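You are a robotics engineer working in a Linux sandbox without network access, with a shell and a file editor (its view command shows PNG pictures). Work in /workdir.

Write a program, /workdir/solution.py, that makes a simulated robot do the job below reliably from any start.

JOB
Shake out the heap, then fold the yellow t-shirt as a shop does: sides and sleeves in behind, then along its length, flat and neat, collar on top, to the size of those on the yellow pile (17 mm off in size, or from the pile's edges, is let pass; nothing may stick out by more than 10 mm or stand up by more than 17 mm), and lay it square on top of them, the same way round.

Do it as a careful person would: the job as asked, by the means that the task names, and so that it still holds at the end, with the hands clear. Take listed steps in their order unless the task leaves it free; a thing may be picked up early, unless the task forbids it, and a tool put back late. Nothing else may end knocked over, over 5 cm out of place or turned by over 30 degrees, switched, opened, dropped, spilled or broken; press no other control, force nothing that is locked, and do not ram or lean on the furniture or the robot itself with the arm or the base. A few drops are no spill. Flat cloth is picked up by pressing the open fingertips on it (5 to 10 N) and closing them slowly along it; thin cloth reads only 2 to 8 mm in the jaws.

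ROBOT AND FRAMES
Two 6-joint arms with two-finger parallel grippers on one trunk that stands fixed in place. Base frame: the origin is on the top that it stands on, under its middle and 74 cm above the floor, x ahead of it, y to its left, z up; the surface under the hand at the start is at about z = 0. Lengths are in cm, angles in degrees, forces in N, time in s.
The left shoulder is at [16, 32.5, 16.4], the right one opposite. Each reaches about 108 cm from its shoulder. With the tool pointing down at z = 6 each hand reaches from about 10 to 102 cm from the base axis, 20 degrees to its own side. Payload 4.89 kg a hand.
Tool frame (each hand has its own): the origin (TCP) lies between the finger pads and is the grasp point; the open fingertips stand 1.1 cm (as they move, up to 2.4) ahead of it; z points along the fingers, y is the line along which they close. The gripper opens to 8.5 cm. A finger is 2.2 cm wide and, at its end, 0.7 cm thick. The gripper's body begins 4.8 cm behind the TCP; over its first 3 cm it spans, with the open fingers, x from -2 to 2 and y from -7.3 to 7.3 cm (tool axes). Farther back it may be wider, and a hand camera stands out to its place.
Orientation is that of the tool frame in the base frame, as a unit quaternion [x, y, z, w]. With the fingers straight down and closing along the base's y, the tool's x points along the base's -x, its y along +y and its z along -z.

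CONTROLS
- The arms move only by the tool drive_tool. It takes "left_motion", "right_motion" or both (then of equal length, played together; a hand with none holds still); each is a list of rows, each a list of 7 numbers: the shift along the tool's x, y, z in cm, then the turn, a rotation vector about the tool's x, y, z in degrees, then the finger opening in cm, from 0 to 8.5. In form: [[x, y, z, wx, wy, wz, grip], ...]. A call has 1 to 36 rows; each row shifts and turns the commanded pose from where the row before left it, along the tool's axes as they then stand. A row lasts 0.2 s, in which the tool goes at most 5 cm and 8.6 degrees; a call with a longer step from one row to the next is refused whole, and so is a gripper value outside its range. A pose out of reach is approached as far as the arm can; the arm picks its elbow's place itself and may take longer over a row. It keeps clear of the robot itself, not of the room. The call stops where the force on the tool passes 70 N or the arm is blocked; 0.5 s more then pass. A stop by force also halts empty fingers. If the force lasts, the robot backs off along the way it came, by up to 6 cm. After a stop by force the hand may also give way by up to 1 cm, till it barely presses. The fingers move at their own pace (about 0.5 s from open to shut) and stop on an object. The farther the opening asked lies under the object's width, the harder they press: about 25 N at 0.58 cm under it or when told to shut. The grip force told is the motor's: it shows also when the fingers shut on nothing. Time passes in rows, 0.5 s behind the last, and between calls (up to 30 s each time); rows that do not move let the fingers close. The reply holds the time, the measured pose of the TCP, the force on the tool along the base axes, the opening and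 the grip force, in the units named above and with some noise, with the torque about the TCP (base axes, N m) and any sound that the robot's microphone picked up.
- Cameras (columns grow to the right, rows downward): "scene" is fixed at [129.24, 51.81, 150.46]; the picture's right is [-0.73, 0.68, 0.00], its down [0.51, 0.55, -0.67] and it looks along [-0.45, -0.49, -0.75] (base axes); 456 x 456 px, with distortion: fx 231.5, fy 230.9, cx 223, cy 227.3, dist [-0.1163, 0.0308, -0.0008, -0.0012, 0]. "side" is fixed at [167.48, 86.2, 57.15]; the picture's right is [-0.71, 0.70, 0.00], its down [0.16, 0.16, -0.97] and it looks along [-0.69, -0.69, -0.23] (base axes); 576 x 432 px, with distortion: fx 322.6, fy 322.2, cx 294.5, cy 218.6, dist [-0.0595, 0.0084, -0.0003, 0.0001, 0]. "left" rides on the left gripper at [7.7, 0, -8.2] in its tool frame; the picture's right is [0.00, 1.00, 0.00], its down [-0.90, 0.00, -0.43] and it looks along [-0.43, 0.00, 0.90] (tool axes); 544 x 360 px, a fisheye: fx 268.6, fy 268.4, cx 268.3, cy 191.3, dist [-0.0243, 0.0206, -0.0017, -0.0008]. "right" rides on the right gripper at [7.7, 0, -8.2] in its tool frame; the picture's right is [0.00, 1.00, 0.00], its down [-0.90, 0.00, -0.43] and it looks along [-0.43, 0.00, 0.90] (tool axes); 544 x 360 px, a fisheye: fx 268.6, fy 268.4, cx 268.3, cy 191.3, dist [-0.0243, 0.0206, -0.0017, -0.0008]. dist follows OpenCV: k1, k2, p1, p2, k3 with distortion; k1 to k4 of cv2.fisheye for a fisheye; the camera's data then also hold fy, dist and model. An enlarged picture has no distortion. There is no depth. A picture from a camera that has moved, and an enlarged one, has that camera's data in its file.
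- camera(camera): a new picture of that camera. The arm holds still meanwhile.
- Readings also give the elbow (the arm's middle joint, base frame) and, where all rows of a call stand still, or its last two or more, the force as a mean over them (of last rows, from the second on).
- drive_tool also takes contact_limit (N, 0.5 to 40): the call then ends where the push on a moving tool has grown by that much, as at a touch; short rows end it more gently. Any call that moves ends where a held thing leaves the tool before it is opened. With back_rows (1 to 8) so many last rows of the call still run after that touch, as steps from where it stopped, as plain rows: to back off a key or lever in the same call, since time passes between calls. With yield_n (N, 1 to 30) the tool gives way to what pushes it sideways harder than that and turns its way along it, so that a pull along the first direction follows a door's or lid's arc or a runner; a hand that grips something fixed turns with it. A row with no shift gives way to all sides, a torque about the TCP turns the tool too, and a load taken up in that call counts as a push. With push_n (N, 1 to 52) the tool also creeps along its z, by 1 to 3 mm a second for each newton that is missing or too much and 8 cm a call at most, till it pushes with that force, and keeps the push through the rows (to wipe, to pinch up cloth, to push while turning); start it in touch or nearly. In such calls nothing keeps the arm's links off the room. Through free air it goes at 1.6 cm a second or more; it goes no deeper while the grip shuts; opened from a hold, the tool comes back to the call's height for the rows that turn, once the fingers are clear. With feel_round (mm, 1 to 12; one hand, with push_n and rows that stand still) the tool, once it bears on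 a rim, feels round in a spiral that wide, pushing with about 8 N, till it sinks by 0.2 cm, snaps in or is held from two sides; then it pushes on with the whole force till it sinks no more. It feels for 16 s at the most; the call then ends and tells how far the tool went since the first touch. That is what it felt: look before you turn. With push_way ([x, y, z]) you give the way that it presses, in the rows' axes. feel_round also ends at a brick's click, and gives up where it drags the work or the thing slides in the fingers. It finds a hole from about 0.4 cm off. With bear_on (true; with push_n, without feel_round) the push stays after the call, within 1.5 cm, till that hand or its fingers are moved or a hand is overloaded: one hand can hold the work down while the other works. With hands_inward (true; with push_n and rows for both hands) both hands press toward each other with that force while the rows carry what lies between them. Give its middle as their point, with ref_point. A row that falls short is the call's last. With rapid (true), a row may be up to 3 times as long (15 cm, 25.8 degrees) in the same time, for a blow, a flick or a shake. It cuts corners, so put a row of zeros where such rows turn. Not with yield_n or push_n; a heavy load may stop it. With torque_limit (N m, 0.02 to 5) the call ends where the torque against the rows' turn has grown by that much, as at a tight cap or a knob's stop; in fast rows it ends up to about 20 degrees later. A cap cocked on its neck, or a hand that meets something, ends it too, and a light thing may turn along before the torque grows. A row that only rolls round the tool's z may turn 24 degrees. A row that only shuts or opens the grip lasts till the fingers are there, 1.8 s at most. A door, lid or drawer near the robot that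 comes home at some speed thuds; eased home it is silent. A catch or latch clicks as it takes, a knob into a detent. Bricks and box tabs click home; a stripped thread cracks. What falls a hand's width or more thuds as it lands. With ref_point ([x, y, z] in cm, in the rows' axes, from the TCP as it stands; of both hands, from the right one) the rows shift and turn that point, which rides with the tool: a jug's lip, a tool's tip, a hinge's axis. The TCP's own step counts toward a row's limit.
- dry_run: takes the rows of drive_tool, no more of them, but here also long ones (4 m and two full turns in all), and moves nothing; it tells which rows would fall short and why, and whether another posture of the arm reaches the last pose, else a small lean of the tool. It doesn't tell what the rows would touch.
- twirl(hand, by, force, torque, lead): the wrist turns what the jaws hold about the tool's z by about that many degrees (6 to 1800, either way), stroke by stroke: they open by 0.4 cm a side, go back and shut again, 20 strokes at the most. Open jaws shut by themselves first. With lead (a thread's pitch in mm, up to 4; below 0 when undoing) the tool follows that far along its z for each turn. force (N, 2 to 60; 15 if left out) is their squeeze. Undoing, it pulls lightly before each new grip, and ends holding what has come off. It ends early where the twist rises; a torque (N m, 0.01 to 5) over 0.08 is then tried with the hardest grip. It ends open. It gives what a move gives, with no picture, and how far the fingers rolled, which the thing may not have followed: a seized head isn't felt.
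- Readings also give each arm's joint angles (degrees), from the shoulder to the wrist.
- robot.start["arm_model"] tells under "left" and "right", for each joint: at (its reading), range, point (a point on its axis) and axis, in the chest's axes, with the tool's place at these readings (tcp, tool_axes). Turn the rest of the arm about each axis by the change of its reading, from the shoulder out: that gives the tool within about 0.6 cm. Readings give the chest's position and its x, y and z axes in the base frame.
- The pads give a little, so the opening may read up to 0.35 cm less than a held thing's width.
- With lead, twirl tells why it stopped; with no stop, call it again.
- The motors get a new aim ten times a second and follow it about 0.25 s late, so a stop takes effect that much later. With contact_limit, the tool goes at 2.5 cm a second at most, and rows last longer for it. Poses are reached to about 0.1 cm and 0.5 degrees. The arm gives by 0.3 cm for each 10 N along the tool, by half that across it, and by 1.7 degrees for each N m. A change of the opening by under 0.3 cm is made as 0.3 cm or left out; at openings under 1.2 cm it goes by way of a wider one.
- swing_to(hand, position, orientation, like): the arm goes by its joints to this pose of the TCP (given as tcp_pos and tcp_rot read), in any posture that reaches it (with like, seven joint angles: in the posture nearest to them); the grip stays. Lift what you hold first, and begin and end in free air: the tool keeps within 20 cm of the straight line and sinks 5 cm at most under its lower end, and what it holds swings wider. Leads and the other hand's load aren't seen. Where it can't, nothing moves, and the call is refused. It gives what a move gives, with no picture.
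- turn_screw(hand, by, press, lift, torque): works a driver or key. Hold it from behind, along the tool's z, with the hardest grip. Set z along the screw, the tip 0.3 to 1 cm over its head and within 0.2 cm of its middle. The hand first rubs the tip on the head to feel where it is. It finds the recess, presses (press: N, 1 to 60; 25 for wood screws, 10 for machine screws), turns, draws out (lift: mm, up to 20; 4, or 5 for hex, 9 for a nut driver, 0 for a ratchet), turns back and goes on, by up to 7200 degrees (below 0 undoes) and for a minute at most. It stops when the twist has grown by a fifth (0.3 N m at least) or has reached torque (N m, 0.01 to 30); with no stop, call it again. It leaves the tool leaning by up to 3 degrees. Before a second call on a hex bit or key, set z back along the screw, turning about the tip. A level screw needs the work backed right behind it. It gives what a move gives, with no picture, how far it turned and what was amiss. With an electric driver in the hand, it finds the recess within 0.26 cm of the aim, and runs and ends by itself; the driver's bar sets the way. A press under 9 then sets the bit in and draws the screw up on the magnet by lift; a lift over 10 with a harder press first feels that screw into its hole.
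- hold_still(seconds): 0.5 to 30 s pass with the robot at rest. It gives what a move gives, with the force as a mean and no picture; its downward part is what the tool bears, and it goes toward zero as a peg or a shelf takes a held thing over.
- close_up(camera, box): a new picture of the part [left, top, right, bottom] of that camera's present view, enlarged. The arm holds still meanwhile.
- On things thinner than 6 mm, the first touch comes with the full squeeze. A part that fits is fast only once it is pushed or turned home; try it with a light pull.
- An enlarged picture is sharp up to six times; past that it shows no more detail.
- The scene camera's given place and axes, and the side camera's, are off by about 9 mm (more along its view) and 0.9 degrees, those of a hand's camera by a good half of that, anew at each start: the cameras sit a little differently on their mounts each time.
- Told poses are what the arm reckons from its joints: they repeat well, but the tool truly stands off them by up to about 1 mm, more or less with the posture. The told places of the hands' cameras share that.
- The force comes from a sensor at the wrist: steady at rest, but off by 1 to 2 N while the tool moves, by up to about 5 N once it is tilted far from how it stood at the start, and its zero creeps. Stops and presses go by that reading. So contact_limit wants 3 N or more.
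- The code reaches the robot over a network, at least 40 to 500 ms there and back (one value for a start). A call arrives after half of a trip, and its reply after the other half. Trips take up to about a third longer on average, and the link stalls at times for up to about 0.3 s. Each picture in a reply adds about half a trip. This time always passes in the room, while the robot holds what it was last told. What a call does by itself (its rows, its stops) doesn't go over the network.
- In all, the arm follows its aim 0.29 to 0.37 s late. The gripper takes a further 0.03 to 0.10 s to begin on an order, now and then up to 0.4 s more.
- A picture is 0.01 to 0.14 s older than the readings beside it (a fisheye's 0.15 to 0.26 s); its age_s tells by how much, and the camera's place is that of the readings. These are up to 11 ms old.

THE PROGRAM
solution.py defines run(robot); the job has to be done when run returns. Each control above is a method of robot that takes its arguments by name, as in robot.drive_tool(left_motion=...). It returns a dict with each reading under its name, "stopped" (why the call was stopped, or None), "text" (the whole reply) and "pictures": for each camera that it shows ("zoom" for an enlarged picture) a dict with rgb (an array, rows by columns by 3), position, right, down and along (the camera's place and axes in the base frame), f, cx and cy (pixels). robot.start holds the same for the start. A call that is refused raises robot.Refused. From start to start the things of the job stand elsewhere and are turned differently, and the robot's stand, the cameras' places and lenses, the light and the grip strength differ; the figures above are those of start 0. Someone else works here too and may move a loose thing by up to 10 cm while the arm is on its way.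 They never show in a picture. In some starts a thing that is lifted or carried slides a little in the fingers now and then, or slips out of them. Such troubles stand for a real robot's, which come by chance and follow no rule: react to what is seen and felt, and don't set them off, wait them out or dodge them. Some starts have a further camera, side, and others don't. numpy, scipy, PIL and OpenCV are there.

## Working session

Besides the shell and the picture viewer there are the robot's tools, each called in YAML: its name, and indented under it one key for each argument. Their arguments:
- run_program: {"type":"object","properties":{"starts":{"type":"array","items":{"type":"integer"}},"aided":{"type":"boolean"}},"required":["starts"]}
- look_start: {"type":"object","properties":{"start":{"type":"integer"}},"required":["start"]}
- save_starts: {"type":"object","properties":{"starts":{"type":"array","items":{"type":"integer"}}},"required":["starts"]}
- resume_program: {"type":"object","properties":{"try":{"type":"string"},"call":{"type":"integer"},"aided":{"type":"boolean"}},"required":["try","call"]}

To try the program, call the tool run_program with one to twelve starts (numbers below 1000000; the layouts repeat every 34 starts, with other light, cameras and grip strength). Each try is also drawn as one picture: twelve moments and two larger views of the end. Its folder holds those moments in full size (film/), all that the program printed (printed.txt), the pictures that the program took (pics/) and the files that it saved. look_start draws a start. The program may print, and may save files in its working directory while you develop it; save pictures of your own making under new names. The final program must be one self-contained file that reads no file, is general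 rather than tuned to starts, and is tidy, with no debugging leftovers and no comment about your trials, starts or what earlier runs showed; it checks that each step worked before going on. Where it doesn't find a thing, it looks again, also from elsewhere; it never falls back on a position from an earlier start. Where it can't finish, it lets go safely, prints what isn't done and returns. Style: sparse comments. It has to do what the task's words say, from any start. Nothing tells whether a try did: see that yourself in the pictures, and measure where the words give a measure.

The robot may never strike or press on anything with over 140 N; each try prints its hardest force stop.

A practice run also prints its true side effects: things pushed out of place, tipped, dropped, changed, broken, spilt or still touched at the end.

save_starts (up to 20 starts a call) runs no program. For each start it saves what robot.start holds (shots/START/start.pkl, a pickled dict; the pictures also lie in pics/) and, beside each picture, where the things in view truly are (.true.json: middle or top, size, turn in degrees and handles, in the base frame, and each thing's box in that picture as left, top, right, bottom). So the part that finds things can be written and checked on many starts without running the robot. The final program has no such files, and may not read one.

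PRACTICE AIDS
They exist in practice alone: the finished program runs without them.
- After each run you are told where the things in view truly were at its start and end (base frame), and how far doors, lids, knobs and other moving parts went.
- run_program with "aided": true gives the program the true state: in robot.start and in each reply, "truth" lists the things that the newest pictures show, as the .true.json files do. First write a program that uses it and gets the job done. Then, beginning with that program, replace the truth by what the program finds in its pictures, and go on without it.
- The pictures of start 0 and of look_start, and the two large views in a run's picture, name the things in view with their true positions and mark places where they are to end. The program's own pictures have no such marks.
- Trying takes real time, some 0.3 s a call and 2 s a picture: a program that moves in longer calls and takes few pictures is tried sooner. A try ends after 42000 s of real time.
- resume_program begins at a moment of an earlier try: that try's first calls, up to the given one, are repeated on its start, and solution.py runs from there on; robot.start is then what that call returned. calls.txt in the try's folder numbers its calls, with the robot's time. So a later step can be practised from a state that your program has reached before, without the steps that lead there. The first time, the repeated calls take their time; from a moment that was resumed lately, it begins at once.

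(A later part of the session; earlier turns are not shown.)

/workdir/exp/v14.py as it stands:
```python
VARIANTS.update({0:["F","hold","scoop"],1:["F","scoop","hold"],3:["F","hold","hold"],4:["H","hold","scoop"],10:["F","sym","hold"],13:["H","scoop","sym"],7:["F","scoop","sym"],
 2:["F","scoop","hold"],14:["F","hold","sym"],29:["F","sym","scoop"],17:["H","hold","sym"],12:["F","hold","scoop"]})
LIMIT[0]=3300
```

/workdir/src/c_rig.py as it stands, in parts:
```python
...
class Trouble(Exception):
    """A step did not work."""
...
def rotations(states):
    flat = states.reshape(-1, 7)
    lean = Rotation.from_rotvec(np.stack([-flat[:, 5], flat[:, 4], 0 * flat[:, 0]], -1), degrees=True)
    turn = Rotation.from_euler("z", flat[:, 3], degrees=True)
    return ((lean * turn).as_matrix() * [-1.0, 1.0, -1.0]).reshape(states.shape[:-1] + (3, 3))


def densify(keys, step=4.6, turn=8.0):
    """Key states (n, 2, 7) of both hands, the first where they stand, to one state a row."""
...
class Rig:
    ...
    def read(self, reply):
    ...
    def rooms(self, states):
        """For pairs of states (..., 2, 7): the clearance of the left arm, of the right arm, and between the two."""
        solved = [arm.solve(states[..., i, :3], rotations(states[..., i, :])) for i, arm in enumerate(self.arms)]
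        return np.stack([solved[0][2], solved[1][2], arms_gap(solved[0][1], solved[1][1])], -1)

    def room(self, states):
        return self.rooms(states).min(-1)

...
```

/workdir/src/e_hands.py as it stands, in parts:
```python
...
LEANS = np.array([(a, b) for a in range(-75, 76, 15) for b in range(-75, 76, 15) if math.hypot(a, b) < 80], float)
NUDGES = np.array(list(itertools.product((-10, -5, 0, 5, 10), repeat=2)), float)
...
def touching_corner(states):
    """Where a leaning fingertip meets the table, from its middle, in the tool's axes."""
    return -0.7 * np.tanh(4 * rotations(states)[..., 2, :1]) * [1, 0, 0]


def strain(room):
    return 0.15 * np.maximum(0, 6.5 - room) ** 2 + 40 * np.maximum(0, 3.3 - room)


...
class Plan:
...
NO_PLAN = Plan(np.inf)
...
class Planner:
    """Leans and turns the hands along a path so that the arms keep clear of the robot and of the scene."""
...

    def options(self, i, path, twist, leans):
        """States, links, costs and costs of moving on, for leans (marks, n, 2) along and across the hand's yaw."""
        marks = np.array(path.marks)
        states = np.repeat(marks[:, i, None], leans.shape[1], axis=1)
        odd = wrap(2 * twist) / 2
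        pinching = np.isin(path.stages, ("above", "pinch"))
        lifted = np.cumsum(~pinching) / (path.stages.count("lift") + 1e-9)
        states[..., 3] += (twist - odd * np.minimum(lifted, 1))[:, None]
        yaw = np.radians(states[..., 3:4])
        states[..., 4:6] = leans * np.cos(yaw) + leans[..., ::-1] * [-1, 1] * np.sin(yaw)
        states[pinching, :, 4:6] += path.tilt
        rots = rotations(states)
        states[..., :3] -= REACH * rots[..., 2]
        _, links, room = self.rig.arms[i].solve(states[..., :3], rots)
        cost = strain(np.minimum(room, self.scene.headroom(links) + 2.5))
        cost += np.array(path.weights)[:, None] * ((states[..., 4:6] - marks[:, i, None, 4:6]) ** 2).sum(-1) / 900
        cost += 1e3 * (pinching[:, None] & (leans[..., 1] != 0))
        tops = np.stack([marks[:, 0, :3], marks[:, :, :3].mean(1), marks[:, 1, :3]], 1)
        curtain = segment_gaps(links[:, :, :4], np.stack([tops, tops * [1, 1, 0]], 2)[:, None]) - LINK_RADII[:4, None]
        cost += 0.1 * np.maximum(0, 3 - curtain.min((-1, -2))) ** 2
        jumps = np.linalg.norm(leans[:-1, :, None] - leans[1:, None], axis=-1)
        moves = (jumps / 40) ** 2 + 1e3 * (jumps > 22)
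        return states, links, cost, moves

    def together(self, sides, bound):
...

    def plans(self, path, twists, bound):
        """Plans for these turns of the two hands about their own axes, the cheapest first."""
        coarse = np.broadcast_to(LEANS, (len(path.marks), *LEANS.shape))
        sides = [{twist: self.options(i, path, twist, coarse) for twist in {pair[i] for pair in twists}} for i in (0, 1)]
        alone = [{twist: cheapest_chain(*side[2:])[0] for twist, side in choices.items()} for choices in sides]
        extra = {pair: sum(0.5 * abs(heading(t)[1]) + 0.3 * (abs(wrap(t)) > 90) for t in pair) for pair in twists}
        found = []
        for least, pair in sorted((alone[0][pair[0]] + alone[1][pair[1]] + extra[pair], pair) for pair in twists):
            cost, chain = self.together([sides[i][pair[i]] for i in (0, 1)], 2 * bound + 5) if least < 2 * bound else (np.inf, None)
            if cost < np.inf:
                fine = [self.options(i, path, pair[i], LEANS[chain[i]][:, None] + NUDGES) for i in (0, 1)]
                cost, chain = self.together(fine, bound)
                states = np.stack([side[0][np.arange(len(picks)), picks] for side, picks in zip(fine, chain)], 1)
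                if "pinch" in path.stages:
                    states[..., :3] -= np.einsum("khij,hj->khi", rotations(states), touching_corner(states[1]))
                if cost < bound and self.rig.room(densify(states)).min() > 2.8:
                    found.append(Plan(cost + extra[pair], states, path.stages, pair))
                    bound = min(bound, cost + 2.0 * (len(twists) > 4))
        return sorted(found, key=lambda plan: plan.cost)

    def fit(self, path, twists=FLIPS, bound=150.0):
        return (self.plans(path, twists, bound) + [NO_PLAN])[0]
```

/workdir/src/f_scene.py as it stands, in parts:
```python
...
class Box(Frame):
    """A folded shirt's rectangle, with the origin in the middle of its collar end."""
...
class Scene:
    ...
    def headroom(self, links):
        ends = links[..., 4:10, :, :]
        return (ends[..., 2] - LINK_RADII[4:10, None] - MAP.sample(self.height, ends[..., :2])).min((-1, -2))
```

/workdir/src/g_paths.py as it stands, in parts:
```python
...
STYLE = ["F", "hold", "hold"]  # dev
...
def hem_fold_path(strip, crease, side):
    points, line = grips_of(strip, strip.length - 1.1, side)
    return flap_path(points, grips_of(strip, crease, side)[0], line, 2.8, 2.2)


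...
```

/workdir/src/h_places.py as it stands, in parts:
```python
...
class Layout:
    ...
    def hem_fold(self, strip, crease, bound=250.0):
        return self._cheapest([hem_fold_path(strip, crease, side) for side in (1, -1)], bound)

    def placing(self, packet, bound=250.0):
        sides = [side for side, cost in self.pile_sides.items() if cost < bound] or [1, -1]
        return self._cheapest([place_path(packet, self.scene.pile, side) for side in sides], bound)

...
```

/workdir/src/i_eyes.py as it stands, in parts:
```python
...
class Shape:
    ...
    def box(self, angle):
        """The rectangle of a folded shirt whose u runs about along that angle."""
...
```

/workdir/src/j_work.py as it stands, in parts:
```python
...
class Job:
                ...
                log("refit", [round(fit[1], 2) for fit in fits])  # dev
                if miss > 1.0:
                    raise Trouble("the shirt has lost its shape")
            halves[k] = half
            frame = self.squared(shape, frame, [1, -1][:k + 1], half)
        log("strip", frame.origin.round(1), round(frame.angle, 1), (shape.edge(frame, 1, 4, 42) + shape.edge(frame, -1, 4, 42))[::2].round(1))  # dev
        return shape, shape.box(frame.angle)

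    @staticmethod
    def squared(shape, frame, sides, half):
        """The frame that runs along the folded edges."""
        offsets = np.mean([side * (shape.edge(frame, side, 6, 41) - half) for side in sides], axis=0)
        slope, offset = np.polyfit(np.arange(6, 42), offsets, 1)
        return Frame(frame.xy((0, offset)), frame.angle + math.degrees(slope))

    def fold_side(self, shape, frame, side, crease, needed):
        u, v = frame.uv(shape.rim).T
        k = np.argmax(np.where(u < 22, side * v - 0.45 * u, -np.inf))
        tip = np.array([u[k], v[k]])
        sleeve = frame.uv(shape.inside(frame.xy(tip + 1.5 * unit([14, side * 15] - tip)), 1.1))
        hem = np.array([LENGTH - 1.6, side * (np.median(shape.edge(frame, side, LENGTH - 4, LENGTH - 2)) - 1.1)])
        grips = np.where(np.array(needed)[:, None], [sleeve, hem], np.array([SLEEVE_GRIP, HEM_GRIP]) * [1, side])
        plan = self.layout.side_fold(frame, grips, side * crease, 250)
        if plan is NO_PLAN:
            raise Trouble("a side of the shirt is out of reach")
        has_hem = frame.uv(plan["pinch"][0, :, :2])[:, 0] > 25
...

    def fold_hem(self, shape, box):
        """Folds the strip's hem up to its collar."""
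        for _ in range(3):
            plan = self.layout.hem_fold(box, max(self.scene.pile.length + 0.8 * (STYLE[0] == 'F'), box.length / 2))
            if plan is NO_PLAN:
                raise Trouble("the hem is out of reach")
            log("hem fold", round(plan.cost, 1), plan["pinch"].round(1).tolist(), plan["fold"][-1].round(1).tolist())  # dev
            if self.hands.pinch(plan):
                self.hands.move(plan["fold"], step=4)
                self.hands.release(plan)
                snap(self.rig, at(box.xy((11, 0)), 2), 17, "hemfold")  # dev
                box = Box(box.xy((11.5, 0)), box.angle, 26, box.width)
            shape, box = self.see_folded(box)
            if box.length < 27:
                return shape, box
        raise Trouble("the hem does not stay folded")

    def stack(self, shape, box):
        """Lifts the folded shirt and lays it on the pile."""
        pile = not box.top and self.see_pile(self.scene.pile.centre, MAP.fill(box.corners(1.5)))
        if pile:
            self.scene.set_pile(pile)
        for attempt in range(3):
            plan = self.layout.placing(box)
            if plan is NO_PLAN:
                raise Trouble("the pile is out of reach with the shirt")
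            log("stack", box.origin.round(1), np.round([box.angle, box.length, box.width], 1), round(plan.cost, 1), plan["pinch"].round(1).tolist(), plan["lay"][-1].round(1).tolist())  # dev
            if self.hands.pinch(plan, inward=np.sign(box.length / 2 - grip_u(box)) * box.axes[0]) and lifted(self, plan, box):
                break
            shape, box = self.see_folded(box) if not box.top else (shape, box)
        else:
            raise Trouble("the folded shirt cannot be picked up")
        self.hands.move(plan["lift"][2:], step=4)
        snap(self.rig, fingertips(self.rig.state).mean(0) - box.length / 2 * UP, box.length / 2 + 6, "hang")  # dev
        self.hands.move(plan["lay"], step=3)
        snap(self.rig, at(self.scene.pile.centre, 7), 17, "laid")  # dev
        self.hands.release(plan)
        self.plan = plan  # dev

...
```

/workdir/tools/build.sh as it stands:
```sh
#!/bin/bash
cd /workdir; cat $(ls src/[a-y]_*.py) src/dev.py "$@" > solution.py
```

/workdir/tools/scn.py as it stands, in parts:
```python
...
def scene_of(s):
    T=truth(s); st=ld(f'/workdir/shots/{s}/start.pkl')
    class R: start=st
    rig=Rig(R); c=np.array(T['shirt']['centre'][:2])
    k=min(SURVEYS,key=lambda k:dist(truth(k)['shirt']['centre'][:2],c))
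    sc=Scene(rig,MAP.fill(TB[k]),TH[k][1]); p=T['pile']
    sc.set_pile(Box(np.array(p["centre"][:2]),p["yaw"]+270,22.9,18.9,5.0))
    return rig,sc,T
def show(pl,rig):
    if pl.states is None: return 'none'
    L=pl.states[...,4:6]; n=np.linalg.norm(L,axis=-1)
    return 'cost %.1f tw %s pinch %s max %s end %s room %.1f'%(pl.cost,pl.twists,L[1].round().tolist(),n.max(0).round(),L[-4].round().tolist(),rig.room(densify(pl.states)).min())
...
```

```bash
cd /workdir; export OMP_NUM_THREADS=1
python - <<'E'
import re
p='src/e_hands.py'; s=open(p).read()
s=s.replace('''    def options(self, i, path, twist, leans):''','''    def options(self, i, path, twist, leans, caution=0.0):''')
s=s.replace('''strain(np.minimum(room, self.scene.headroom(links) + 2.5))''','''strain(np.minimum(room - caution, self.scene.headroom(links) + 2.5))''')
old=s[s.index('            if cost < np.inf:\n                fine ='):s.index('        return sorted(found, key=lambda plan: plan.cost)')]
new='''            if cost < np.inf:
                cost, states = self.refined(path, pair, LEANS[chain], bound)
                if cost < bound:
                    found.append(Plan(cost + extra[pair], states, path.stages, pair))
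                    bound = min(bound, cost + 2.0 * (len(twists) > 4))
'''
s=s.replace(old,new)
s=s.replace('''    def plans(self, path, twists, bound):''','''    def refined(self, path, twists, leans, bound):
        """The cost and the states for the best leans near these that are clear between the marks too."""
        for caution in (0.0, 0.5, 1.0):
            fine = [self.options(i, path, twists[i], leans[i][:, None] + NUDGES, caution) for i in (0, 1)]
            cost, chain = self.together(fine, bound)
            if cost >= bound:
                break
            states = np.stack([side[0][np.arange(len(picks)), picks] for side, picks in zip(fine, chain)], 1)
            if "pinch" in path.stages:
                states[..., :3] -= np.einsum("khij,hj->khi", rotations(states), touching_corner(states[1]))
            if self.rig.room(densify(states)).min() > 2.8:
                return cost, states
            leans = [leans[i] + NUDGES[chain[i]] for i in (0, 1)]
        return np.inf, None

    def plans(self, path, twists, bound):''')
open(p,'w').write(s)
E
sed -i 's/12:\["F","hold","scoop"\]/8:["F","hold","scoop"]/' exp/v14.py; tools/build.sh exp/v14.py; (time python tools/sim.py 0 2>&1 | tail -8) & (time python tools/sim.py 3 2>&1 | tail -8); wait
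```

```text
refit [np.float32(0.03), np.float32(0.93)]
side -1 frame [56.2  5.7] 180.0 edge [9.2 9.8 9.8 9.8 9.8 9.8 9.8 9.8 9.8 9.8 9.8 9.8 9.6 9.8 9.8 9.8 9.8 9.8
 9.8 9.8] [np.False_, np.False_]
strip [56.2  5.7] 180.0 [19.6 19.6 19.6 19.6 19.6 19.6 19.6 19.6 19.6 19.6 19.6 19.6 19.6 19.6
 19.6 19.6 19.6 19.6 19.6 19.6]
TROUBLE the hem is out of reach
Stopped: the hem is out of reach. Not done: folding it onto the pile.
== end 0 fold2 clock 151 awake 27 minroom 3.0 cpu 95
pile [34.17 44.02] [303.03  23.69  19.67   5.61   3.24]
stack [ 30.2 -18.7] [90.  22.4 19.2] 28.2 [[[39.1, -16.3, 2.7, 0.0, 40.0, -8.0, 0.0], [22.2, -16.3, 2.8, 180.0, 5.0, -8.0, 0.0]]] [[36.5, 55.7, 9.7, 33.0, 17.0, 28.9, 0.0], [24.4, 45.6, 9.5, 213.0, 28.9, -17.0, 0.0]]
scoop hold 1.0
   placed at [[-7.8, 7.1], [-7.8, -8.1]]
   FAKE -> done [ 30.  -18.7] 90.0 face 1.0
TROUBLE the pile is out of reach with the shirt
Stopped: the pile is out of reach with the shirt. Not done: folding it onto the pile.
== end 3 done clock 190 awake 38 minroom 2.8 cpu 95
real	1m35.260s
user	1m33.507s
sys	0m0.989s

real	1m36.113s
user	1m34.010s
sys	0m0.931s
```

```bash
cd /workdir; export OMP_NUM_THREADS=1; cat tools/scn.py | head -60; cat /tmp/pc.py
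```

```text
exec(open('/workdir/tools/lib.py').read())
TB=ld('/tmp/TB.pkl');TH=ld('/tmp/TH.pkl')
def truth(s):
    T={}
    for f in glob.glob(f'/workdir/shots/{s}/pics/*.true.json'):
        for t in json.load(open(f))['things']:
            if t['name']=='yellow t-shirt': T['shirt']=t
            if t['name']=='folded yellow t-shirt' and t['centre'][2]>3: T['pile']=t
    return T
def scene_of(s):
    T=truth(s); st=ld(f'/workdir/shots/{s}/start.pkl')
    class R: start=st
    rig=Rig(R); c=np.array(T['shirt']['centre'][:2])
    k=min(SURVEYS,key=lambda k:dist(truth(k)['shirt']['centre'][:2],c))
    sc=Scene(rig,MAP.fill(TB[k]),TH[k][1]); p=T['pile']
    sc.set_pile(Box(np.array(p["centre"][:2]),p["yaw"]+270,22.9,18.9,5.0))
    return rig,sc,T
def show(pl,rig):
    if pl.states is None: return 'none'
    L=pl.states[...,4:6]; n=np.linalg.norm(L,axis=-1)
    return 'cost %.1f tw %s pinch %s max %s end %s room %.1f'%(pl.cost,pl.twists,L[1].round().tolist(),n.max(0).round(),L[-4].round().tolist(),rig.room(densify(pl.states)).min())
def parts(arm,st):
    rot=rotations(st); j,l,r=arm.solve(st[:3],rot)
    own=segment_gaps(l[:3],l[5:])-LINK_RADII[:3,None]-LINK_RADII[5:]
    hand=segment_gaps(l[4:5],l[8:])-LINK_RADII[4]-LINK_RADII[8:]
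    mast=segment_gaps(MAST,l[2:])-MAST_RADII[:,None]-LINK_RADII[2:]
    a=np.unravel_index(own.argmin(),own.shape); m=np.unravel_index(mast.argmin(),mast.shape)
    return 'r%.1f j%s own%d-%d %.1f hand %.1f mast%d-%d %.1f'%(r,j.round().astype(int),a[0],a[1]+5,own.min(),hand.min(),m[0],m[1]+2,mast.min()),l
def explain(rig,pl):
    for st,g in zip(pl.states,pl.stages):
        a,b=parts(rig.arms[0],st[0]),parts(rig.arms[1],st[1]); G=segment_gaps(a[1],b[1])-LINK_RADII[:,None]-LINK_RADII
        print(g,st[0,:6].round().astype(int),a[0],'|',st[1,:6].round().astype(int),b[0],'| gap %.1f'%G.min(),[int(x) for x in np.unravel_index(G.argmin(),G.shape)])
exec(open('/workdir/tools/scn.py').read())
log=lambda *a:None
for s in sys.argv[1:]:
    try: rig,sc,T=scene_of(int(s))
    except KeyError as e: print(s,'no truth',e); continue
    out=[]
    for st in 'FH':
        STYLE[0]=st; pl=Planner(rig,sc)
        out.append(st+str([round(float(pl.fit(pile_keys(Path(),sc.pile,side,sc.pile),bound=300).cost),1) for side in (1,-1)]))
    print(s,sc.pile.centre,sc.pile.angle%360,*out,flush=True)
```

```bash
cd /workdir; export OMP_NUM_THREADS=1; cat > /tmp/hf.py <<'E'
exec(open('/workdir/tools/scn.py').read())
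log=lambda *a:None
rig,sc,T=scene_of(0)
pl=Planner(rig,sc)
for w in (18.9,19.6):
  for x0 in (56.2,57.2):
    strip=Box(np.array([x0-22,5.7]),180,44,w)
    for side in (1,-1):
        path=hem_fold_path(strip,23.5,side)
        P=pl.fit(path,bound=300); print(w,x0,side,show(P,rig))
strip=Box(np.array([56.2-22,5.7]),180,44,19.6)
path=hem_fold_path(strip,23.5,1)
orig=rig.room
def room(s):
    r=orig(s); 
    if r.ndim: print(np.round(r,1), rig.rooms(s)[r.argmin()].round(1), s[r.argmin()].round())
    return r
rig.room=room
for side in (1,-1): print(side, pl.fit(hem_fold_path(strip,23.5,side),bound=300).cost)
E
python /tmp/hf.py
```

```text
18.9 56.2 1 none
18.9 56.2 -1 none
18.9 57.2 1 none
18.9 57.2 -1 cost 2.9 tw (0, 0) pinch [[0.0, 0.0], [-0.0, -25.0]] max [36. 36.] end [[35.0, 10.0], [35.0, -10.0]] room 3.2
19.6 56.2 1 none
19.6 56.2 -1 none
19.6 57.2 1 none
19.6 57.2 -1 cost 2.6 tw (0, 0) pinch [[0.0, 0.0], [-0.0, -25.0]] max [36. 36.] end [[35.0, 10.0], [35.0, -10.0]] room 3.4
1 inf
[ 2.7  3.   3.7  5.7  8.3 11.2 12.5 12.5 12.1 11.8 11.4 11.4 11.3 11.3 11.3 11.3 11.2 11.2 11.2 11.2 11.2 11.2] [ 5.6  2.7 13. ] [[ 13.  14.   5. -90.  -0.   2.   1.]
 [ 13.  -3.   5.  90.  -0. -25.   1.]]
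[ 2.7  3.   3.7  5.7  8.3 11.1 12.7 12.7 12.4 12.  11.6 11.6 11.6 11.6 11.5 11.5 11.5 11.4 11.4 11.4 11.4 11.4] [ 7.2  2.7 12.2] [[ 13.  14.   5. -90.   0.  -2.   1.]
 [ 13.  -3.   5.  90.  -0. -25.   1.]]
[ 2.7  3.   3.7  5.7  8.3 11.1 12.7 12.7 12.4 12.  11.6 11.6 11.6 11.6 11.5 11.5 11.5 11.4 11.4 11.4 11.4 11.4] [ 7.2  2.7 12.2] [[ 13.  14.   5. -90.   0.  -2.   1.]
 [ 13.  -3.   5.  90.  -0. -25.   1.]]
[2.7 3.  3.7 5.7 6.7 6.7 6.7 6.8 6.4 6.  5.6 5.6 5.6 5.6 5.5 5.5 5.5 5.4 5.4 5.4 5.4 5.4] [5.6 2.7 7.3] [[ 13.  14.   5.  90.   0.   2.   1.]
 [ 13.  -3.   5.  90.  -0. -25.   1.]]
[2.7 3.  3.7 5.7 6.7 6.7 6.7 6.8 6.4 6.  5.6 5.6 5.6 5.6 5.5 5.5 5.5 5.4 5.4 5.4 5.4 5.4] [6.3 2.7 6.7] [[ 13.  14.   5.  90.   0.   0.   1.]
 [ 13.  -3.   5.  90.  -0. -25.   1.]]
[2.7 3.  3.7 5.7 6.7 6.7 6.7 6.8 6.4 6.  5.6 5.6 5.6 5.6 5.5 5.5 5.5 5.4 5.4 5.4 5.4 5.4] [6.3 2.7 6.7] [[ 13.  14.   5.  90.   0.   0.   1.]
 [ 13.  -3.   5.  90.  -0. -25.   1.]]
[2.7 3.  3.7 5.7 7.  6.9 6.9 6.8 6.4 6.  5.6 5.6 5.6 5.6 5.5 5.5 5.5 5.4 5.4 5.4 5.4 5.4] [5.6 2.7 7.6] [[ 13.  14.   5. -90.  -0.   2.   1.]
 [ 13.  -3.   5. 270.  -0. -25.   1.]]
[2.7 3.  3.7 5.7 7.2 7.2 7.1 7.1 6.7 6.2 5.8 5.8 5.8 5.8 5.8 5.7 5.7 5.6 5.6 5.6 5.6 5.6] [7.2 2.7 6.7] [[ 13.  14.   5. -90.   0.  -2.   1.]
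 [ 13.  -3.   5. 270.  -0. -25.   1.]]
[2.7 3.  3.7 5.7 7.2 7.2 7.1 7.1 6.7 6.2 5.8 5.8 5.8 5.8 5.8 5.7 5.7 5.6 5.6 5.6 5.6 5.6] [7.2 2.7 6.7] [[ 13.  14.   5. -90.   0.  -2.   1.]
 [ 13.  -3.   5. 270.  -0. -25.   1.]]
[3.  2.4 3.4 4.4 5.5 5.4 5.4 5.3 5.7 6.  6.3 6.3 6.2 6.2 6.1 6.  5.9 5.8 5.8 5.8 5.8 5.8] [3.5 3.  2.4] [[ 13.  14.   2.  90.   0.   5.   0.]
 [ 13.  -3.   2. 270.  -0. -25.   0.]]
[3.  2.4 3.4 4.4 5.5 5.4 5.4 5.3 5.7 6.  6.3 6.3 6.2 6.2 6.1 6.  5.9 5.8 5.8 5.8 5.8 5.8] [3.5 3.  2.4] [[ 13.  14.   2.  90.   0.   5.   0.]
 [ 13.  -3.   2. 270.  -0. -25.   0.]]
[2.6 1.9 3.  4.3 5.7 5.6 5.5 5.9 6.2 6.5 6.5 6.4 6.4 6.3 6.2 6.1 6.  6.  6.  6.  6. ] [5.2 3.  1.9] [[ 13.  14.   2.  90.   0.   0.   0.]
 [ 13.  -3.   2. 270.  -0. -25.   0.]]
-1 inf
```

```bash
cd /workdir; export OMP_NUM_THREADS=1
python - <<'E'
p='src/j_work.py'; s=open(p).read()
s=s.replace('''            plan = self.layout.hem_fold(box, max(self.scene.pile.length + 0.8 * (STYLE[0] == 'F'), box.length / 2))
            if plan is NO_PLAN:
                raise Trouble("the hem is out of reach")
''','''            crease = max(self.scene.pile.length + 0.8 * (STYLE[0] == 'F'), box.length / 2)
            plan = self.within_reach(lambda strip: self.layout.hem_fold(strip, crease), box)
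''')
s=s.replace('''            plan = self.layout.placing(box)
            if plan is NO_PLAN:
                raise Trouble("the pile is out of reach with the shirt")
''','''            plan = self.within_reach(self.layout.placing, box)
''')
s=s.replace('''    def fold_hem(self, shape, box):''','''    @staticmethod
    def within_reach(plan_for, box):
        """A plan for the folded shirt, with the hands farther in from its sides if need be."""
        for narrower in (0.0, 1.0, -0.8, 2.5, 4.0):
            plan = plan_for(Box(box.centre, box.angle, box.length, box.width - narrower, box.top))
            if plan is not NO_PLAN:
                return plan
        raise Trouble("the folded shirt is out of reach")

    def fold_hem(self, shape, box):''')
open(p,'w').write(s)
E
tools/build.sh exp/v14.py; (time python tools/sim.py 0 2>&1 | tail -8) & (time python tools/sim.py 8 2>&1 | tail -8); wait
```

```text
scoop scoop 0.5
stack [28.2 33.2] [349.   23.5  19.4] 13.3 [[[32.2, 41.0, 8.4, -101.0, -3.1, 26.1, 0.0], [28.8, 23.9, 8.3, 79.0, -15.5, -37.7, 0.0]]] [[33.2, 39.0, 9.5, -101.0, -2.9, -14.7, 0.0], [29.6, 24.8, 9.7, 79.0, -23.4, -15.8, 0.0]]
scoop scoop 0.5
stack [28.2 33.2] [349.   23.5  19.4] 13.3 [[[32.2, 41.0, 8.4, -101.0, -3.1, 26.1, 0.0], [28.8, 23.9, 8.3, 79.0, -15.5, -37.7, 0.0]]] [[33.2, 39.0, 9.5, -101.0, -2.9, -14.7, 0.0], [29.6, 24.8, 9.7, 79.0, -23.4, -15.8, 0.0]]
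scoop scoop 0.5
TROUBLE the folded shirt cannot be picked up
Stopped: the folded shirt cannot be picked up. Not done: folding it onto the pile.
== end 8 done clock 229 awake 38 minroom 2.8 cpu 84
stack [56.2  5.7] [180.   22.2  19.6] 39.3 [[[53.8, 13.8, 2.8, -90.0, 8.0, 10.0, 0.0], [53.8, -2.4, 2.8, 90.0, 8.0, -10.0, 0.0]]] [[35.9, 49.5, 9.3, -141.0, 46.1, -1.3, 0.0], [23.8, 39.8, 9.1, 39.0, 38.3, -7.6, 0.0]]
scoop hold 1.0
   placed at [[-7.8, 7.6], [-7.9, -7.6]]
   FAKE -> done [56.2  5.3] 180.0 face 1.0
Looking from elsewhere: no free way for the arms
TROUBLE the folded shirt is out of reach
Stopped: the folded shirt is out of reach. Not done: folding it onto the pile.
== end 0 done clock 209 awake 38 minroom 3.0 cpu 112
real	1m24.075s
user	1m22.489s
sys	0m0.889s

real	1m52.236s
user	1m50.568s
sys	0m0.967s
```

run_program:
  starts: [0,1,3,4,10,13,7,2,14,29,17,8]
  aided: true

```text
start 0: the program ran to its end; ended at 432 s after 83 calls; force stops 0; side effects: none; picture: runs/014_start0/film.png
truly, at the start (base frame, cm): yellow t-shirt middle [12.5, 18.5, 3.2], its own corners (two of the hem, then the upper outer ends) [[6.6, 23.7, 0.1], [12.4, 19.3, 0.1], [9.1, 8.0, 0.1], [14.1, 27.8, 0.1]], the middle of its top edge [16.9, 11.0, 0.5], 21% lying open; folded yellow t-shirt middle [33.2, 38.7, 3.9], turned 39.0 degrees; folded yellow t-shirt middle [34.0, 39.5, 1.8], turned 37.0 degrees; stock board middle [33.4, 38.9, 0.4], turned 38.0 degrees
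truly, at the end (base frame, cm): yellow t-shirt middle [19.8, 2.4, 0.7], its own corners (two of the hem, then the upper outer ends) [[5.8, -20.4, 1.2], [24.6, -4.8, 2.1], [14.5, 16.1, 1.9], [35.0, -9.8, 0.1]], the middle of its top edge [32.7, 13.6, 0.2], 62% lying open; folded yellow t-shirt middle [33.2, 38.7, 3.9], turned 39.0 degrees; folded yellow t-shirt middle [34.0, 39.5, 1.8], turned 37.0 degrees; stock board middle [33.4, 38.9, 0.4], turned 38.0 degrees; fern print tea towel middle [-30.9, -0.5, 2.9], its own corners [[-25.5, -10.5, 0.1], [-24.1, 1.7, 0.1], [-29.0, 6.2, 0.1], [-36.1, -8.0, 0.1]], 22% lying open
Stopped: dev budget. Not done: shaking the shirt out, folding its sides in, folding it onto the pile.

start 1: the program ran to its end; ended at 294 s after 92 calls; force stops 0; side effects: none; picture: runs/014_start1/film.png
truly, at the start (base frame, cm): yellow t-shirt middle [10.8, 17.6, 3.2], its own corners (two of the hem, then the upper outer ends) [[16.7, 12.3, 0.1], [11.0, 16.8, 0.1], [14.3, 28.0, 0.1], [9.2, 8.3, 0.1]], the middle of its top edge [6.5, 25.1, 0.5], 20% lying open; folded yellow t-shirt middle [41.6, 32.8, 3.9], turned 76.0 degrees; folded yellow t-shirt middle [42.0, 33.6, 1.8], turned 74.0 degrees; stock board middle [41.7, 33.1, 0.4], turned 75.0 degrees
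truly, at the end (base frame, cm): yellow t-shirt middle [25.8, -1.2, 0.5], its own corners (two of the hem, then the upper outer ends) [[8.7, 20.3, 0.8], [38.0, 22.3, 0.3], [44.9, -6.9, 0.1], [11.0, -11.7, 0.8]], the middle of its top edge [27.7, -21.1, 0.4], 92% lying open; folded yellow t-shirt middle [41.6, 32.9, 3.9], turned 76.0 degrees; folded yellow t-shirt middle [42.0, 33.6, 1.8], turned 74.0 degrees; stock board middle [41.7, 33.2, 0.4], turned 75.0 degrees; green glazed pot middle [56.9, 34.3, -16.8], turned 45.0 degrees; gift tray middle [49.2, 38.5, -18.5], turned 45.0 degrees; white glazed pot middle [44.9, 46.3, -16.8], turned 45.0 degrees
Stopped: dev budget. Not done: shaking the shirt out, folding its sides in, folding it onto the pile.

start 3: the program ran to its end; ended at 240 s after 74 calls; force stops 0; side effects: none; picture: runs/014_start3/film.png
truly, at the start (base frame, cm): yellow t-shirt middle [10.8, 17.6, 3.2], its own corners (two of the hem, then the upper outer ends) [[16.7, 12.3, 0.1], [11.0, 16.8, 0.1], [14.3, 28.0, 0.1], [9.2, 8.3, 0.1]], the middle of its top edge [6.5, 25.1, 0.5], 20% lying open; folded yellow t-shirt middle [34.2, 44.1, 3.9], turned 33.0 degrees; folded yellow t-shirt middle [35.0, 44.7, 1.8], turned 31.0 degrees; stock board middle [34.5, 44.2, 0.4], turned 32.0 degrees
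truly, at the end (base frame, cm): yellow t-shirt middle [52.8, 1.6, 0.6], its own corners (two of the hem, then the upper outer ends) [[39.8, -24.6, 0.7], [44.3, 6.5, 1.7], [76.8, 10.4, 1.7], [31.9, 8.5, 0.3]], the middle of its top edge [56.1, 17.9, 0.2], 60% lying open
Stopped: dev budget. Not done: shaking the shirt out, folding its sides in, folding it onto the pile.

start 4: the program ran to its end; ended at 398 s after 142 calls; force stops 0; side effects: none; picture: runs/014_start4/film.png
truly, at the start (base frame, cm): yellow t-shirt middle [10.8, 17.6, 3.2], its own corners (two of the hem, then the upper outer ends) [[16.7, 12.3, 0.1], [11.0, 16.8, 0.1], [14.3, 28.0, 0.1], [9.2, 8.3, 0.1]], the middle of its top edge [6.5, 25.1, 0.5], 20% lying open; folded yellow t-shirt middle [34.4, 38.4, 3.9], turned 60.0 degrees; folded yellow t-shirt middle [34.2, 38.7, 1.8], turned 59.0 degrees; stock board middle [34.6, 38.7, 0.4], turned 60.0 degrees
truly, at the end (base frame, cm): yellow t-shirt middle [30.3, 40.4, 6.1], its own corners (two of the hem, then the upper outer ends) [[41.0, 38.9, 6.0], [36.1, 32.6, 6.3], [34.0, 40.8, 6.1], [32.0, 41.3, 7.2]], the middle of its top edge [40.0, 33.4, 5.1], 27% lying open; folded yellow t-shirt middle [34.4, 38.5, 3.9], turned 60.0 degrees; folded yellow t-shirt middle [34.2, 38.7, 1.8], turned 59.0 degrees; stock board middle [34.6, 38.7, 0.4], turned 60.0 degrees
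Stopped: the folded shirt is out of reach. Not done: folding it onto the pile.

start 10: the program ran to its end; ended at 323 s after 132 calls; force stops 0; side effects: none; picture: runs/014_start10/film.png
truly, at the start (base frame, cm): yellow t-shirt middle [10.8, 17.6, 3.2], its own corners (two of the hem, then the upper outer ends) [[16.7, 12.3, 0.1], [11.0, 16.8, 0.1], [14.3, 28.0, 0.1], [9.2, 8.3, 0.1]], the middle of its top edge [6.5, 25.1, 0.5], 20% lying open; folded yellow t-shirt middle [42.1, 32.1, 3.9], turned 47.0 degrees; folded yellow t-shirt middle [42.2, 32.7, 1.8], turned 46.0 degrees; stock board middle [42.3, 32.4, 0.4], turned 46.0 degrees
truly, at the end (base frame, cm): yellow t-shirt middle [43.9, 32.7, 6.9], its own corners (two of the hem, then the upper outer ends) [[30.9, 34.3, 6.7], [37.1, 41.6, 6.5], [38.3, 29.3, 6.5], [43.2, 32.3, 6.8]], the middle of its top edge [43.0, 40.8, 7.5], 26% lying open; folded yellow t-shirt middle [42.1, 32.1, 3.9], turned 47.0 degrees; folded yellow t-shirt middle [42.2, 32.7, 1.8], turned 46.0 degrees; stock board middle [42.3, 32.4, 0.4], turned 46.0 degrees
truly, parts that move: brown carton left top flap turns from 90 (shut) to 0 (open) degrees: 0 at the start, 0 to 0 on the way, 0 at the end; brown carton left wall turns from 90 (shut) to 0 (open) degrees: 2 at the start, 2 to 2 on the way, 2 at the end; brown carton left bottom flap turns from 90 (shut) to 0 (open) degrees: 0 at the start, 0 to 0 on the way, 0 at the end
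Stopped: the folded shirt is out of reach. Not done: folding it onto the pile.

start 13: the program ran to its end; ended at 261 s after 89 calls; force stops 0; side effects: none; picture: runs/014_start13/film.png
truly, at the start (base frame, cm): yellow t-shirt middle [10.8, 17.6, 3.2], its own corners (two of the hem, then the upper outer ends) [[16.7, 12.3, 0.1], [11.0, 16.8, 0.1], [14.2, 28.0, 0.1], [9.2, 8.3, 0.1]], the middle of its top edge [6.4, 25.1, 0.5], 20% lying open; folded yellow t-shirt middle [34.6, 38.0, 3.9], turned 31.0 degrees; folded yellow t-shirt middle [35.2, 38.4, 1.8], turned 29.0 degrees; stock board middle [34.8, 38.1, 0.4], turned 30.0 degrees
truly, at the end (base frame, cm): yellow t-shirt middle [26.8, 12.6, 0.7], its own corners (two of the hem, then the upper outer ends) [[49.7, 21.5, 0.6], [41.4, -3.3, 0.2], [9.3, 0.5, 0.1], [25.8, 4.7, 0.5]], the middle of its top edge [7.6, 21.3, 0.3], 61% lying open; folded yellow t-shirt middle [34.5, 38.0, 3.9], turned 31.0 degrees; folded yellow t-shirt middle [35.2, 38.5, 1.8], turned 29.0 degrees; stock board middle [34.8, 38.2, 0.4], turned 30.0 degrees; gift tray middle [49.1, 38.5, -18.5], turned 45.0 degrees; fern print tea towel middle [-30.9, -0.6, 2.9], its own corners [[-25.5, -10.5, 0.1], [-24.1, 1.7, 0.1], [-29.0, 6.2, 0.1], [-36.1, -8.0, 0.1]], 22% lying open
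Stopped: dev budget. Not done: shaking the shirt out, folding its sides in, folding it onto the pile.

start 7: the program ran to its end; ended at 405 s after 163 calls; force stops 0; side effects: none; picture: runs/014_start7/film.png
truly, at the start (base frame, cm): yellow t-shirt middle [10.8, 17.6, 3.2], its own corners (two of the hem, then the upper outer ends) [[16.7, 12.3, 0.1], [11.0, 16.8, 0.1], [14.3, 28.0, 0.1], [9.2, 8.3, 0.1]], the middle of its top edge [6.5, 25.1, 0.5], 20% lying open; folded yellow t-shirt middle [41.6, 36.9, 3.9], turned 33.0 degrees; folded yellow t-shirt middle [42.3, 37.5, 1.8], turned 31.0 degrees; stock board middle [41.8, 37.1, 0.4], turned 32.0 degrees
truly, at the end (base frame, cm): yellow t-shirt middle [41.6, 38.1, 6.3], its own corners (two of the hem, then the upper outer ends) [[33.7, 45.0, 6.1], [40.1, 46.8, 5.6], [38.0, 37.0, 6.5], [42.7, 41.3, 7.2]], the middle of its top edge [36.2, 47.4, 5.1], 27% lying open; folded yellow t-shirt middle [41.2, 38.8, 3.9], turned 34.0 degrees; folded yellow t-shirt middle [42.6, 38.4, 1.8], turned 34.0 degrees; stock board middle [41.9, 37.1, 0.4], turned 32.0 degrees
truly, parts that move: brown carton back wall turns from 90 (shut) to 0 (open) degrees: 178 at the start, 178 to 178 on the way, 178 at the end; brown carton back bottom flap turns from 90 (shut) to 0 (open) degrees: 0 at the start, 0 to 0 on the way, 0 at the end; brown carton left wall turns from 90 (shut) to 0 (open) degrees: 2 at the start, 2 to 2 on the way, 2 at the end; brown carton left bottom flap turns from 90 (shut) to 0 (open) degrees: 0 at the start, 0 to 0 on the way, 0 at the end; brown carton front bottom flap turns from 90 (shut) to 0 (open) degrees: 0 at the start, 0 to 0 on the way, 0 at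 the end
Stopped: the folded shirt is out of reach. Not done: folding it onto the pile.

start 2: the program ran to its end; ended at 361 s after 144 calls; force stops 1, the hardest at 77 N; side effects: none; picture: runs/014_start2/film.png
truly, at the start (base frame, cm): yellow t-shirt middle [34.8, -10.1, 3.2], its own corners (two of the hem, then the upper outer ends) [[26.9, -10.5, 0.1], [34.1, -9.6, 0.1], [39.7, -19.9, 0.1], [29.3, -2.4, 0.1]], the middle of its top edge [43.2, -12.3, 0.5], 20% lying open; folded yellow t-shirt middle [33.4, -47.1, 3.9], turned -90.0 degrees; folded yellow t-shirt middle [33.6, -47.7, 1.8], turned -91.0 degrees; stock board middle [33.5, -47.4, 0.4], turned -90.0 degrees; fern print tea towel middle [51.4, 32.2, 2.9], its own corners [[40.6, 35.4, 0.1], [48.2, 25.8, 0.1], [54.9, 26.1, 0.1], [49.9, 41.2, 0.1]], 22% lying open
truly, at the end (base frame, cm): yellow t-shirt middle [35.1, -47.3, 6.4], its own corners (two of the hem, then the upper outer ends) [[44.7, -44.0, 4.7], [42.5, -48.9, 6.3], [35.4, -51.8, 6.5], [36.8, -41.1, 6.0]], the middle of its top edge [44.1, -46.7, 4.1], 24% lying open; folded yellow t-shirt middle [31.6, -46.9, 3.9], turned -92.0 degrees; folded yellow t-shirt middle [31.7, -47.6, 1.8], turned -93.0 degrees; stock board middle [33.2, -47.4, 0.4], turned -90.0 degrees; fern print tea towel middle [51.4, 32.2, 2.9], its own corners [[40.6, 35.4, 0.1], [48.2, 25.8, 0.1], [54.9, 26.1, 0.1], [49.9, 41.2, 0.1]], 22% lying open

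start 14: the program ran to its end; ended at 367 s after 159 calls; force stops 0; side effects: none; picture: runs/014_start14/film.png
truly, at the start (base frame, cm): yellow t-shirt middle [34.2, -11.9, 3.2], its own corners (two of the hem, then the upper outer ends) [[42.1, -11.5, 0.1], [34.9, -12.4, 0.1], [29.3, -2.1, 0.1], [39.7, -19.6, 0.1]], the middle of its top edge [25.8, -9.7, 0.5], 21% lying open; folded yellow t-shirt middle [35.7, -50.1, 3.9], turned -66.0 degrees; folded yellow t-shirt middle [36.0, -50.7, 1.8], turned -68.0 degrees; stock board middle [35.8, -50.4, 0.4], turned -67.0 degrees; fern print tea towel middle [51.4, 32.2, 2.9], its own corners [[40.6, 35.4, 0.1], [48.2, 25.8, 0.1], [54.9, 26.1, 0.1], [49.9, 41.2, 0.1]], 22% lying open
truly, at the end (base frame, cm): yellow t-shirt middle [35.1, -50.8, 6.3], its own corners (two of the hem, then the upper outer ends) [[42.3, -43.7, 6.1], [45.1, -48.9, 5.7], [36.7, -56.1, 6.5], [33.2, -50.6, 5.4]], the middle of its top edge [44.9, -45.2, 5.1], 27% lying open; folded yellow t-shirt middle [35.8, -50.1, 3.9], turned -66.0 degrees; folded yellow t-shirt middle [36.0, -50.7, 1.8], turned -68.0 degrees; stock board middle [35.8, -50.4, 0.4], turned -67.0 degrees; fern print tea towel middle [51.4, 32.2, 2.9], its own corners [[40.6, 35.4, 0.1], [48.2, 25.8, 0.1], [54.9, 26.1, 0.1], [49.9, 41.2, 0.1]], 22% lying open

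start 29: the program ran to its end; ended at 342 s after 161 calls; force stops 0; side effects: none; picture: runs/014_start29/film.png
truly, at the start (base frame, cm): yellow t-shirt middle [44.8, -10.1, 3.2], its own corners (two of the hem, then the upper outer ends) [[36.9, -10.5, 0.1], [44.1, -9.6, 0.1], [49.7, -19.9, 0.1], [39.3, -2.4, 0.1]], the middle of its top edge [53.2, -12.3, 0.5], 20% lying open; folded yellow t-shirt middle [43.1, -48.0, 3.9], turned -70.0 degrees; folded yellow t-shirt middle [43.5, -48.4, 1.8], turned -72.0 degrees; stock board middle [43.3, -48.3, 0.4], turned -71.0 degrees; fern print tea towel middle [61.4, 32.2, 2.9], its own corners [[50.6, 35.4, 0.1], [58.2, 25.8, 0.1], [64.9, 26.1, 0.1], [59.9, 41.2, 0.1]], 22% lying open
truly, at the end (base frame, cm): yellow t-shirt middle [42.3, -48.1, 6.2], its own corners (two of the hem, then the upper outer ends) [[49.2, -42.3, 5.7], [51.7, -47.5, 5.6], [42.9, -45.4, 6.7], [44.2, -52.4, 6.3]], the middle of its top edge [53.4, -45.8, 4.2], 27% lying open; folded yellow t-shirt middle [41.4, -49.5, 3.9], turned -65.0 degrees; folded yellow t-shirt middle [41.8, -50.2, 1.8], turned -67.0 degrees; stock board middle [43.2, -48.3, 0.4], turned -71.0 degrees

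start 17: the program ran to its end; ended at 304 s after 120 calls; force stops 0; side effects: none; picture: runs/014_start17/film.png
truly, at the start (base frame, cm): yellow t-shirt middle [44.2, -11.9, 3.2], its own corners (two of the hem, then the upper outer ends) [[52.1, -11.5, 0.1], [44.9, -12.4, 0.1], [39.3, -2.1, 0.1], [49.7, -19.6, 0.1]], the middle of its top edge [35.8, -9.7, 0.5], 21% lying open; folded yellow t-shirt middle [44.5, -43.7, 3.9], turned -74.0 degrees; folded yellow t-shirt middle [44.9, -43.8, 1.8], turned -75.0 degrees; stock board middle [44.6, -44.0, 0.4], turned -74.0 degrees; fern print tea towel middle [61.4, 32.2, 2.9], its own corners [[50.6, 35.4, 0.1], [58.2, 25.8, 0.1], [64.9, 26.1, 0.1], [59.9, 41.2, 0.1]], 22% lying open
truly, at the end (base frame, cm): yellow t-shirt middle [41.6, -46.0, 6.3], its own corners (two of the hem, then the upper outer ends) [[50.8, -38.0, 5.5], [52.1, -50.0, 5.5], [44.6, -49.3, 6.4], [42.4, -46.1, 7.7]], the middle of its top edge [53.0, -45.2, 5.2], 27% lying open; folded yellow t-shirt middle [44.5, -43.7, 3.9], turned -74.0 degrees; folded yellow t-shirt middle [44.9, -43.8, 1.8], turned -75.0 degrees; stock board middle [44.6, -44.0, 0.4], turned -74.0 degrees
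truly, parts that move: brown carton back top flap turns from 90 (shut) to 0 (open) degrees: 0 at the start, 0 to 0 on the way, 0 at the end; brown carton right top flap turns from 90 (shut) to 0 (open) degrees: -0 at the start, -0 to -0 on the way, -0 at the end; brown carton front top flap turns from 90 (shut) to 0 (open) degrees: 0 at the start, 0 to 0 on the way, 0 at the end; brown carton left top flap turns from 90 (shut) to 0 (open) degrees: 0 at the start, 0 to 0 on the way, 0 at the end; brown carton left wall turns from 90 (shut) to 0 (open) degrees: 2 at the start, 2 to 2 on the way, 2 at the end; brown carton left bottom flap turns from 90 (shut) to 0 (open) degrees: 0 at the start, 0 to 0 on the way, 0 at the end
Stopped: the folded shirt is out of reach. Not done: folding it onto the pile.

start 8: the program ran to its end; ended at 262 s after 86 calls; force stops 0; side effects: none; picture: runs/014_start8/film.png
truly, at the start (base frame, cm): yellow t-shirt middle [10.8, 17.6, 3.2], its own corners (two of the hem, then the upper outer ends) [[16.7, 12.3, 0.1], [11.0, 16.8, 0.1], [14.3, 28.0, 0.1], [9.2, 8.3, 0.1]], the middle of its top edge [6.5, 25.1, 0.5], 20% lying open; folded yellow t-shirt middle [39.8, 30.9, 3.9], turned 79.0 degrees; folded yellow t-shirt middle [40.2, 31.7, 1.8], turned 78.0 degrees; stock board middle [39.9, 31.2, 0.4], turned 79.0 degrees
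truly, at the end (base frame, cm): yellow t-shirt middle [28.6, 10.5, 0.6], its own corners (two of the hem, then the upper outer ends) [[30.9, 3.3, 0.2], [52.7, 19.1, 0.2], [37.7, -11.8, 0.5], [8.4, 25.9, 1.4]], the middle of its top edge [14.8, 1.3, 0.2], 67% lying open; folded yellow t-shirt middle [39.8, 30.9, 3.9], turned 79.0 degrees; folded yellow t-shirt middle [40.2, 31.7, 1.8], turned 78.0 degrees; stock board middle [39.9, 31.2, 0.4], turned 79.0 degrees; green glazed pot middle [56.9, 34.3, -16.8], turned 45.0 degrees; red glazed pot middle [47.0, 36.4, -16.8], turned 45.0 degrees; gift tray middle [49.2, 38.5, -18.5], turned 45.0 degrees
Stopped: dev budget. Not done: shaking the shirt out, folding its sides in, folding it onto the pile.
```

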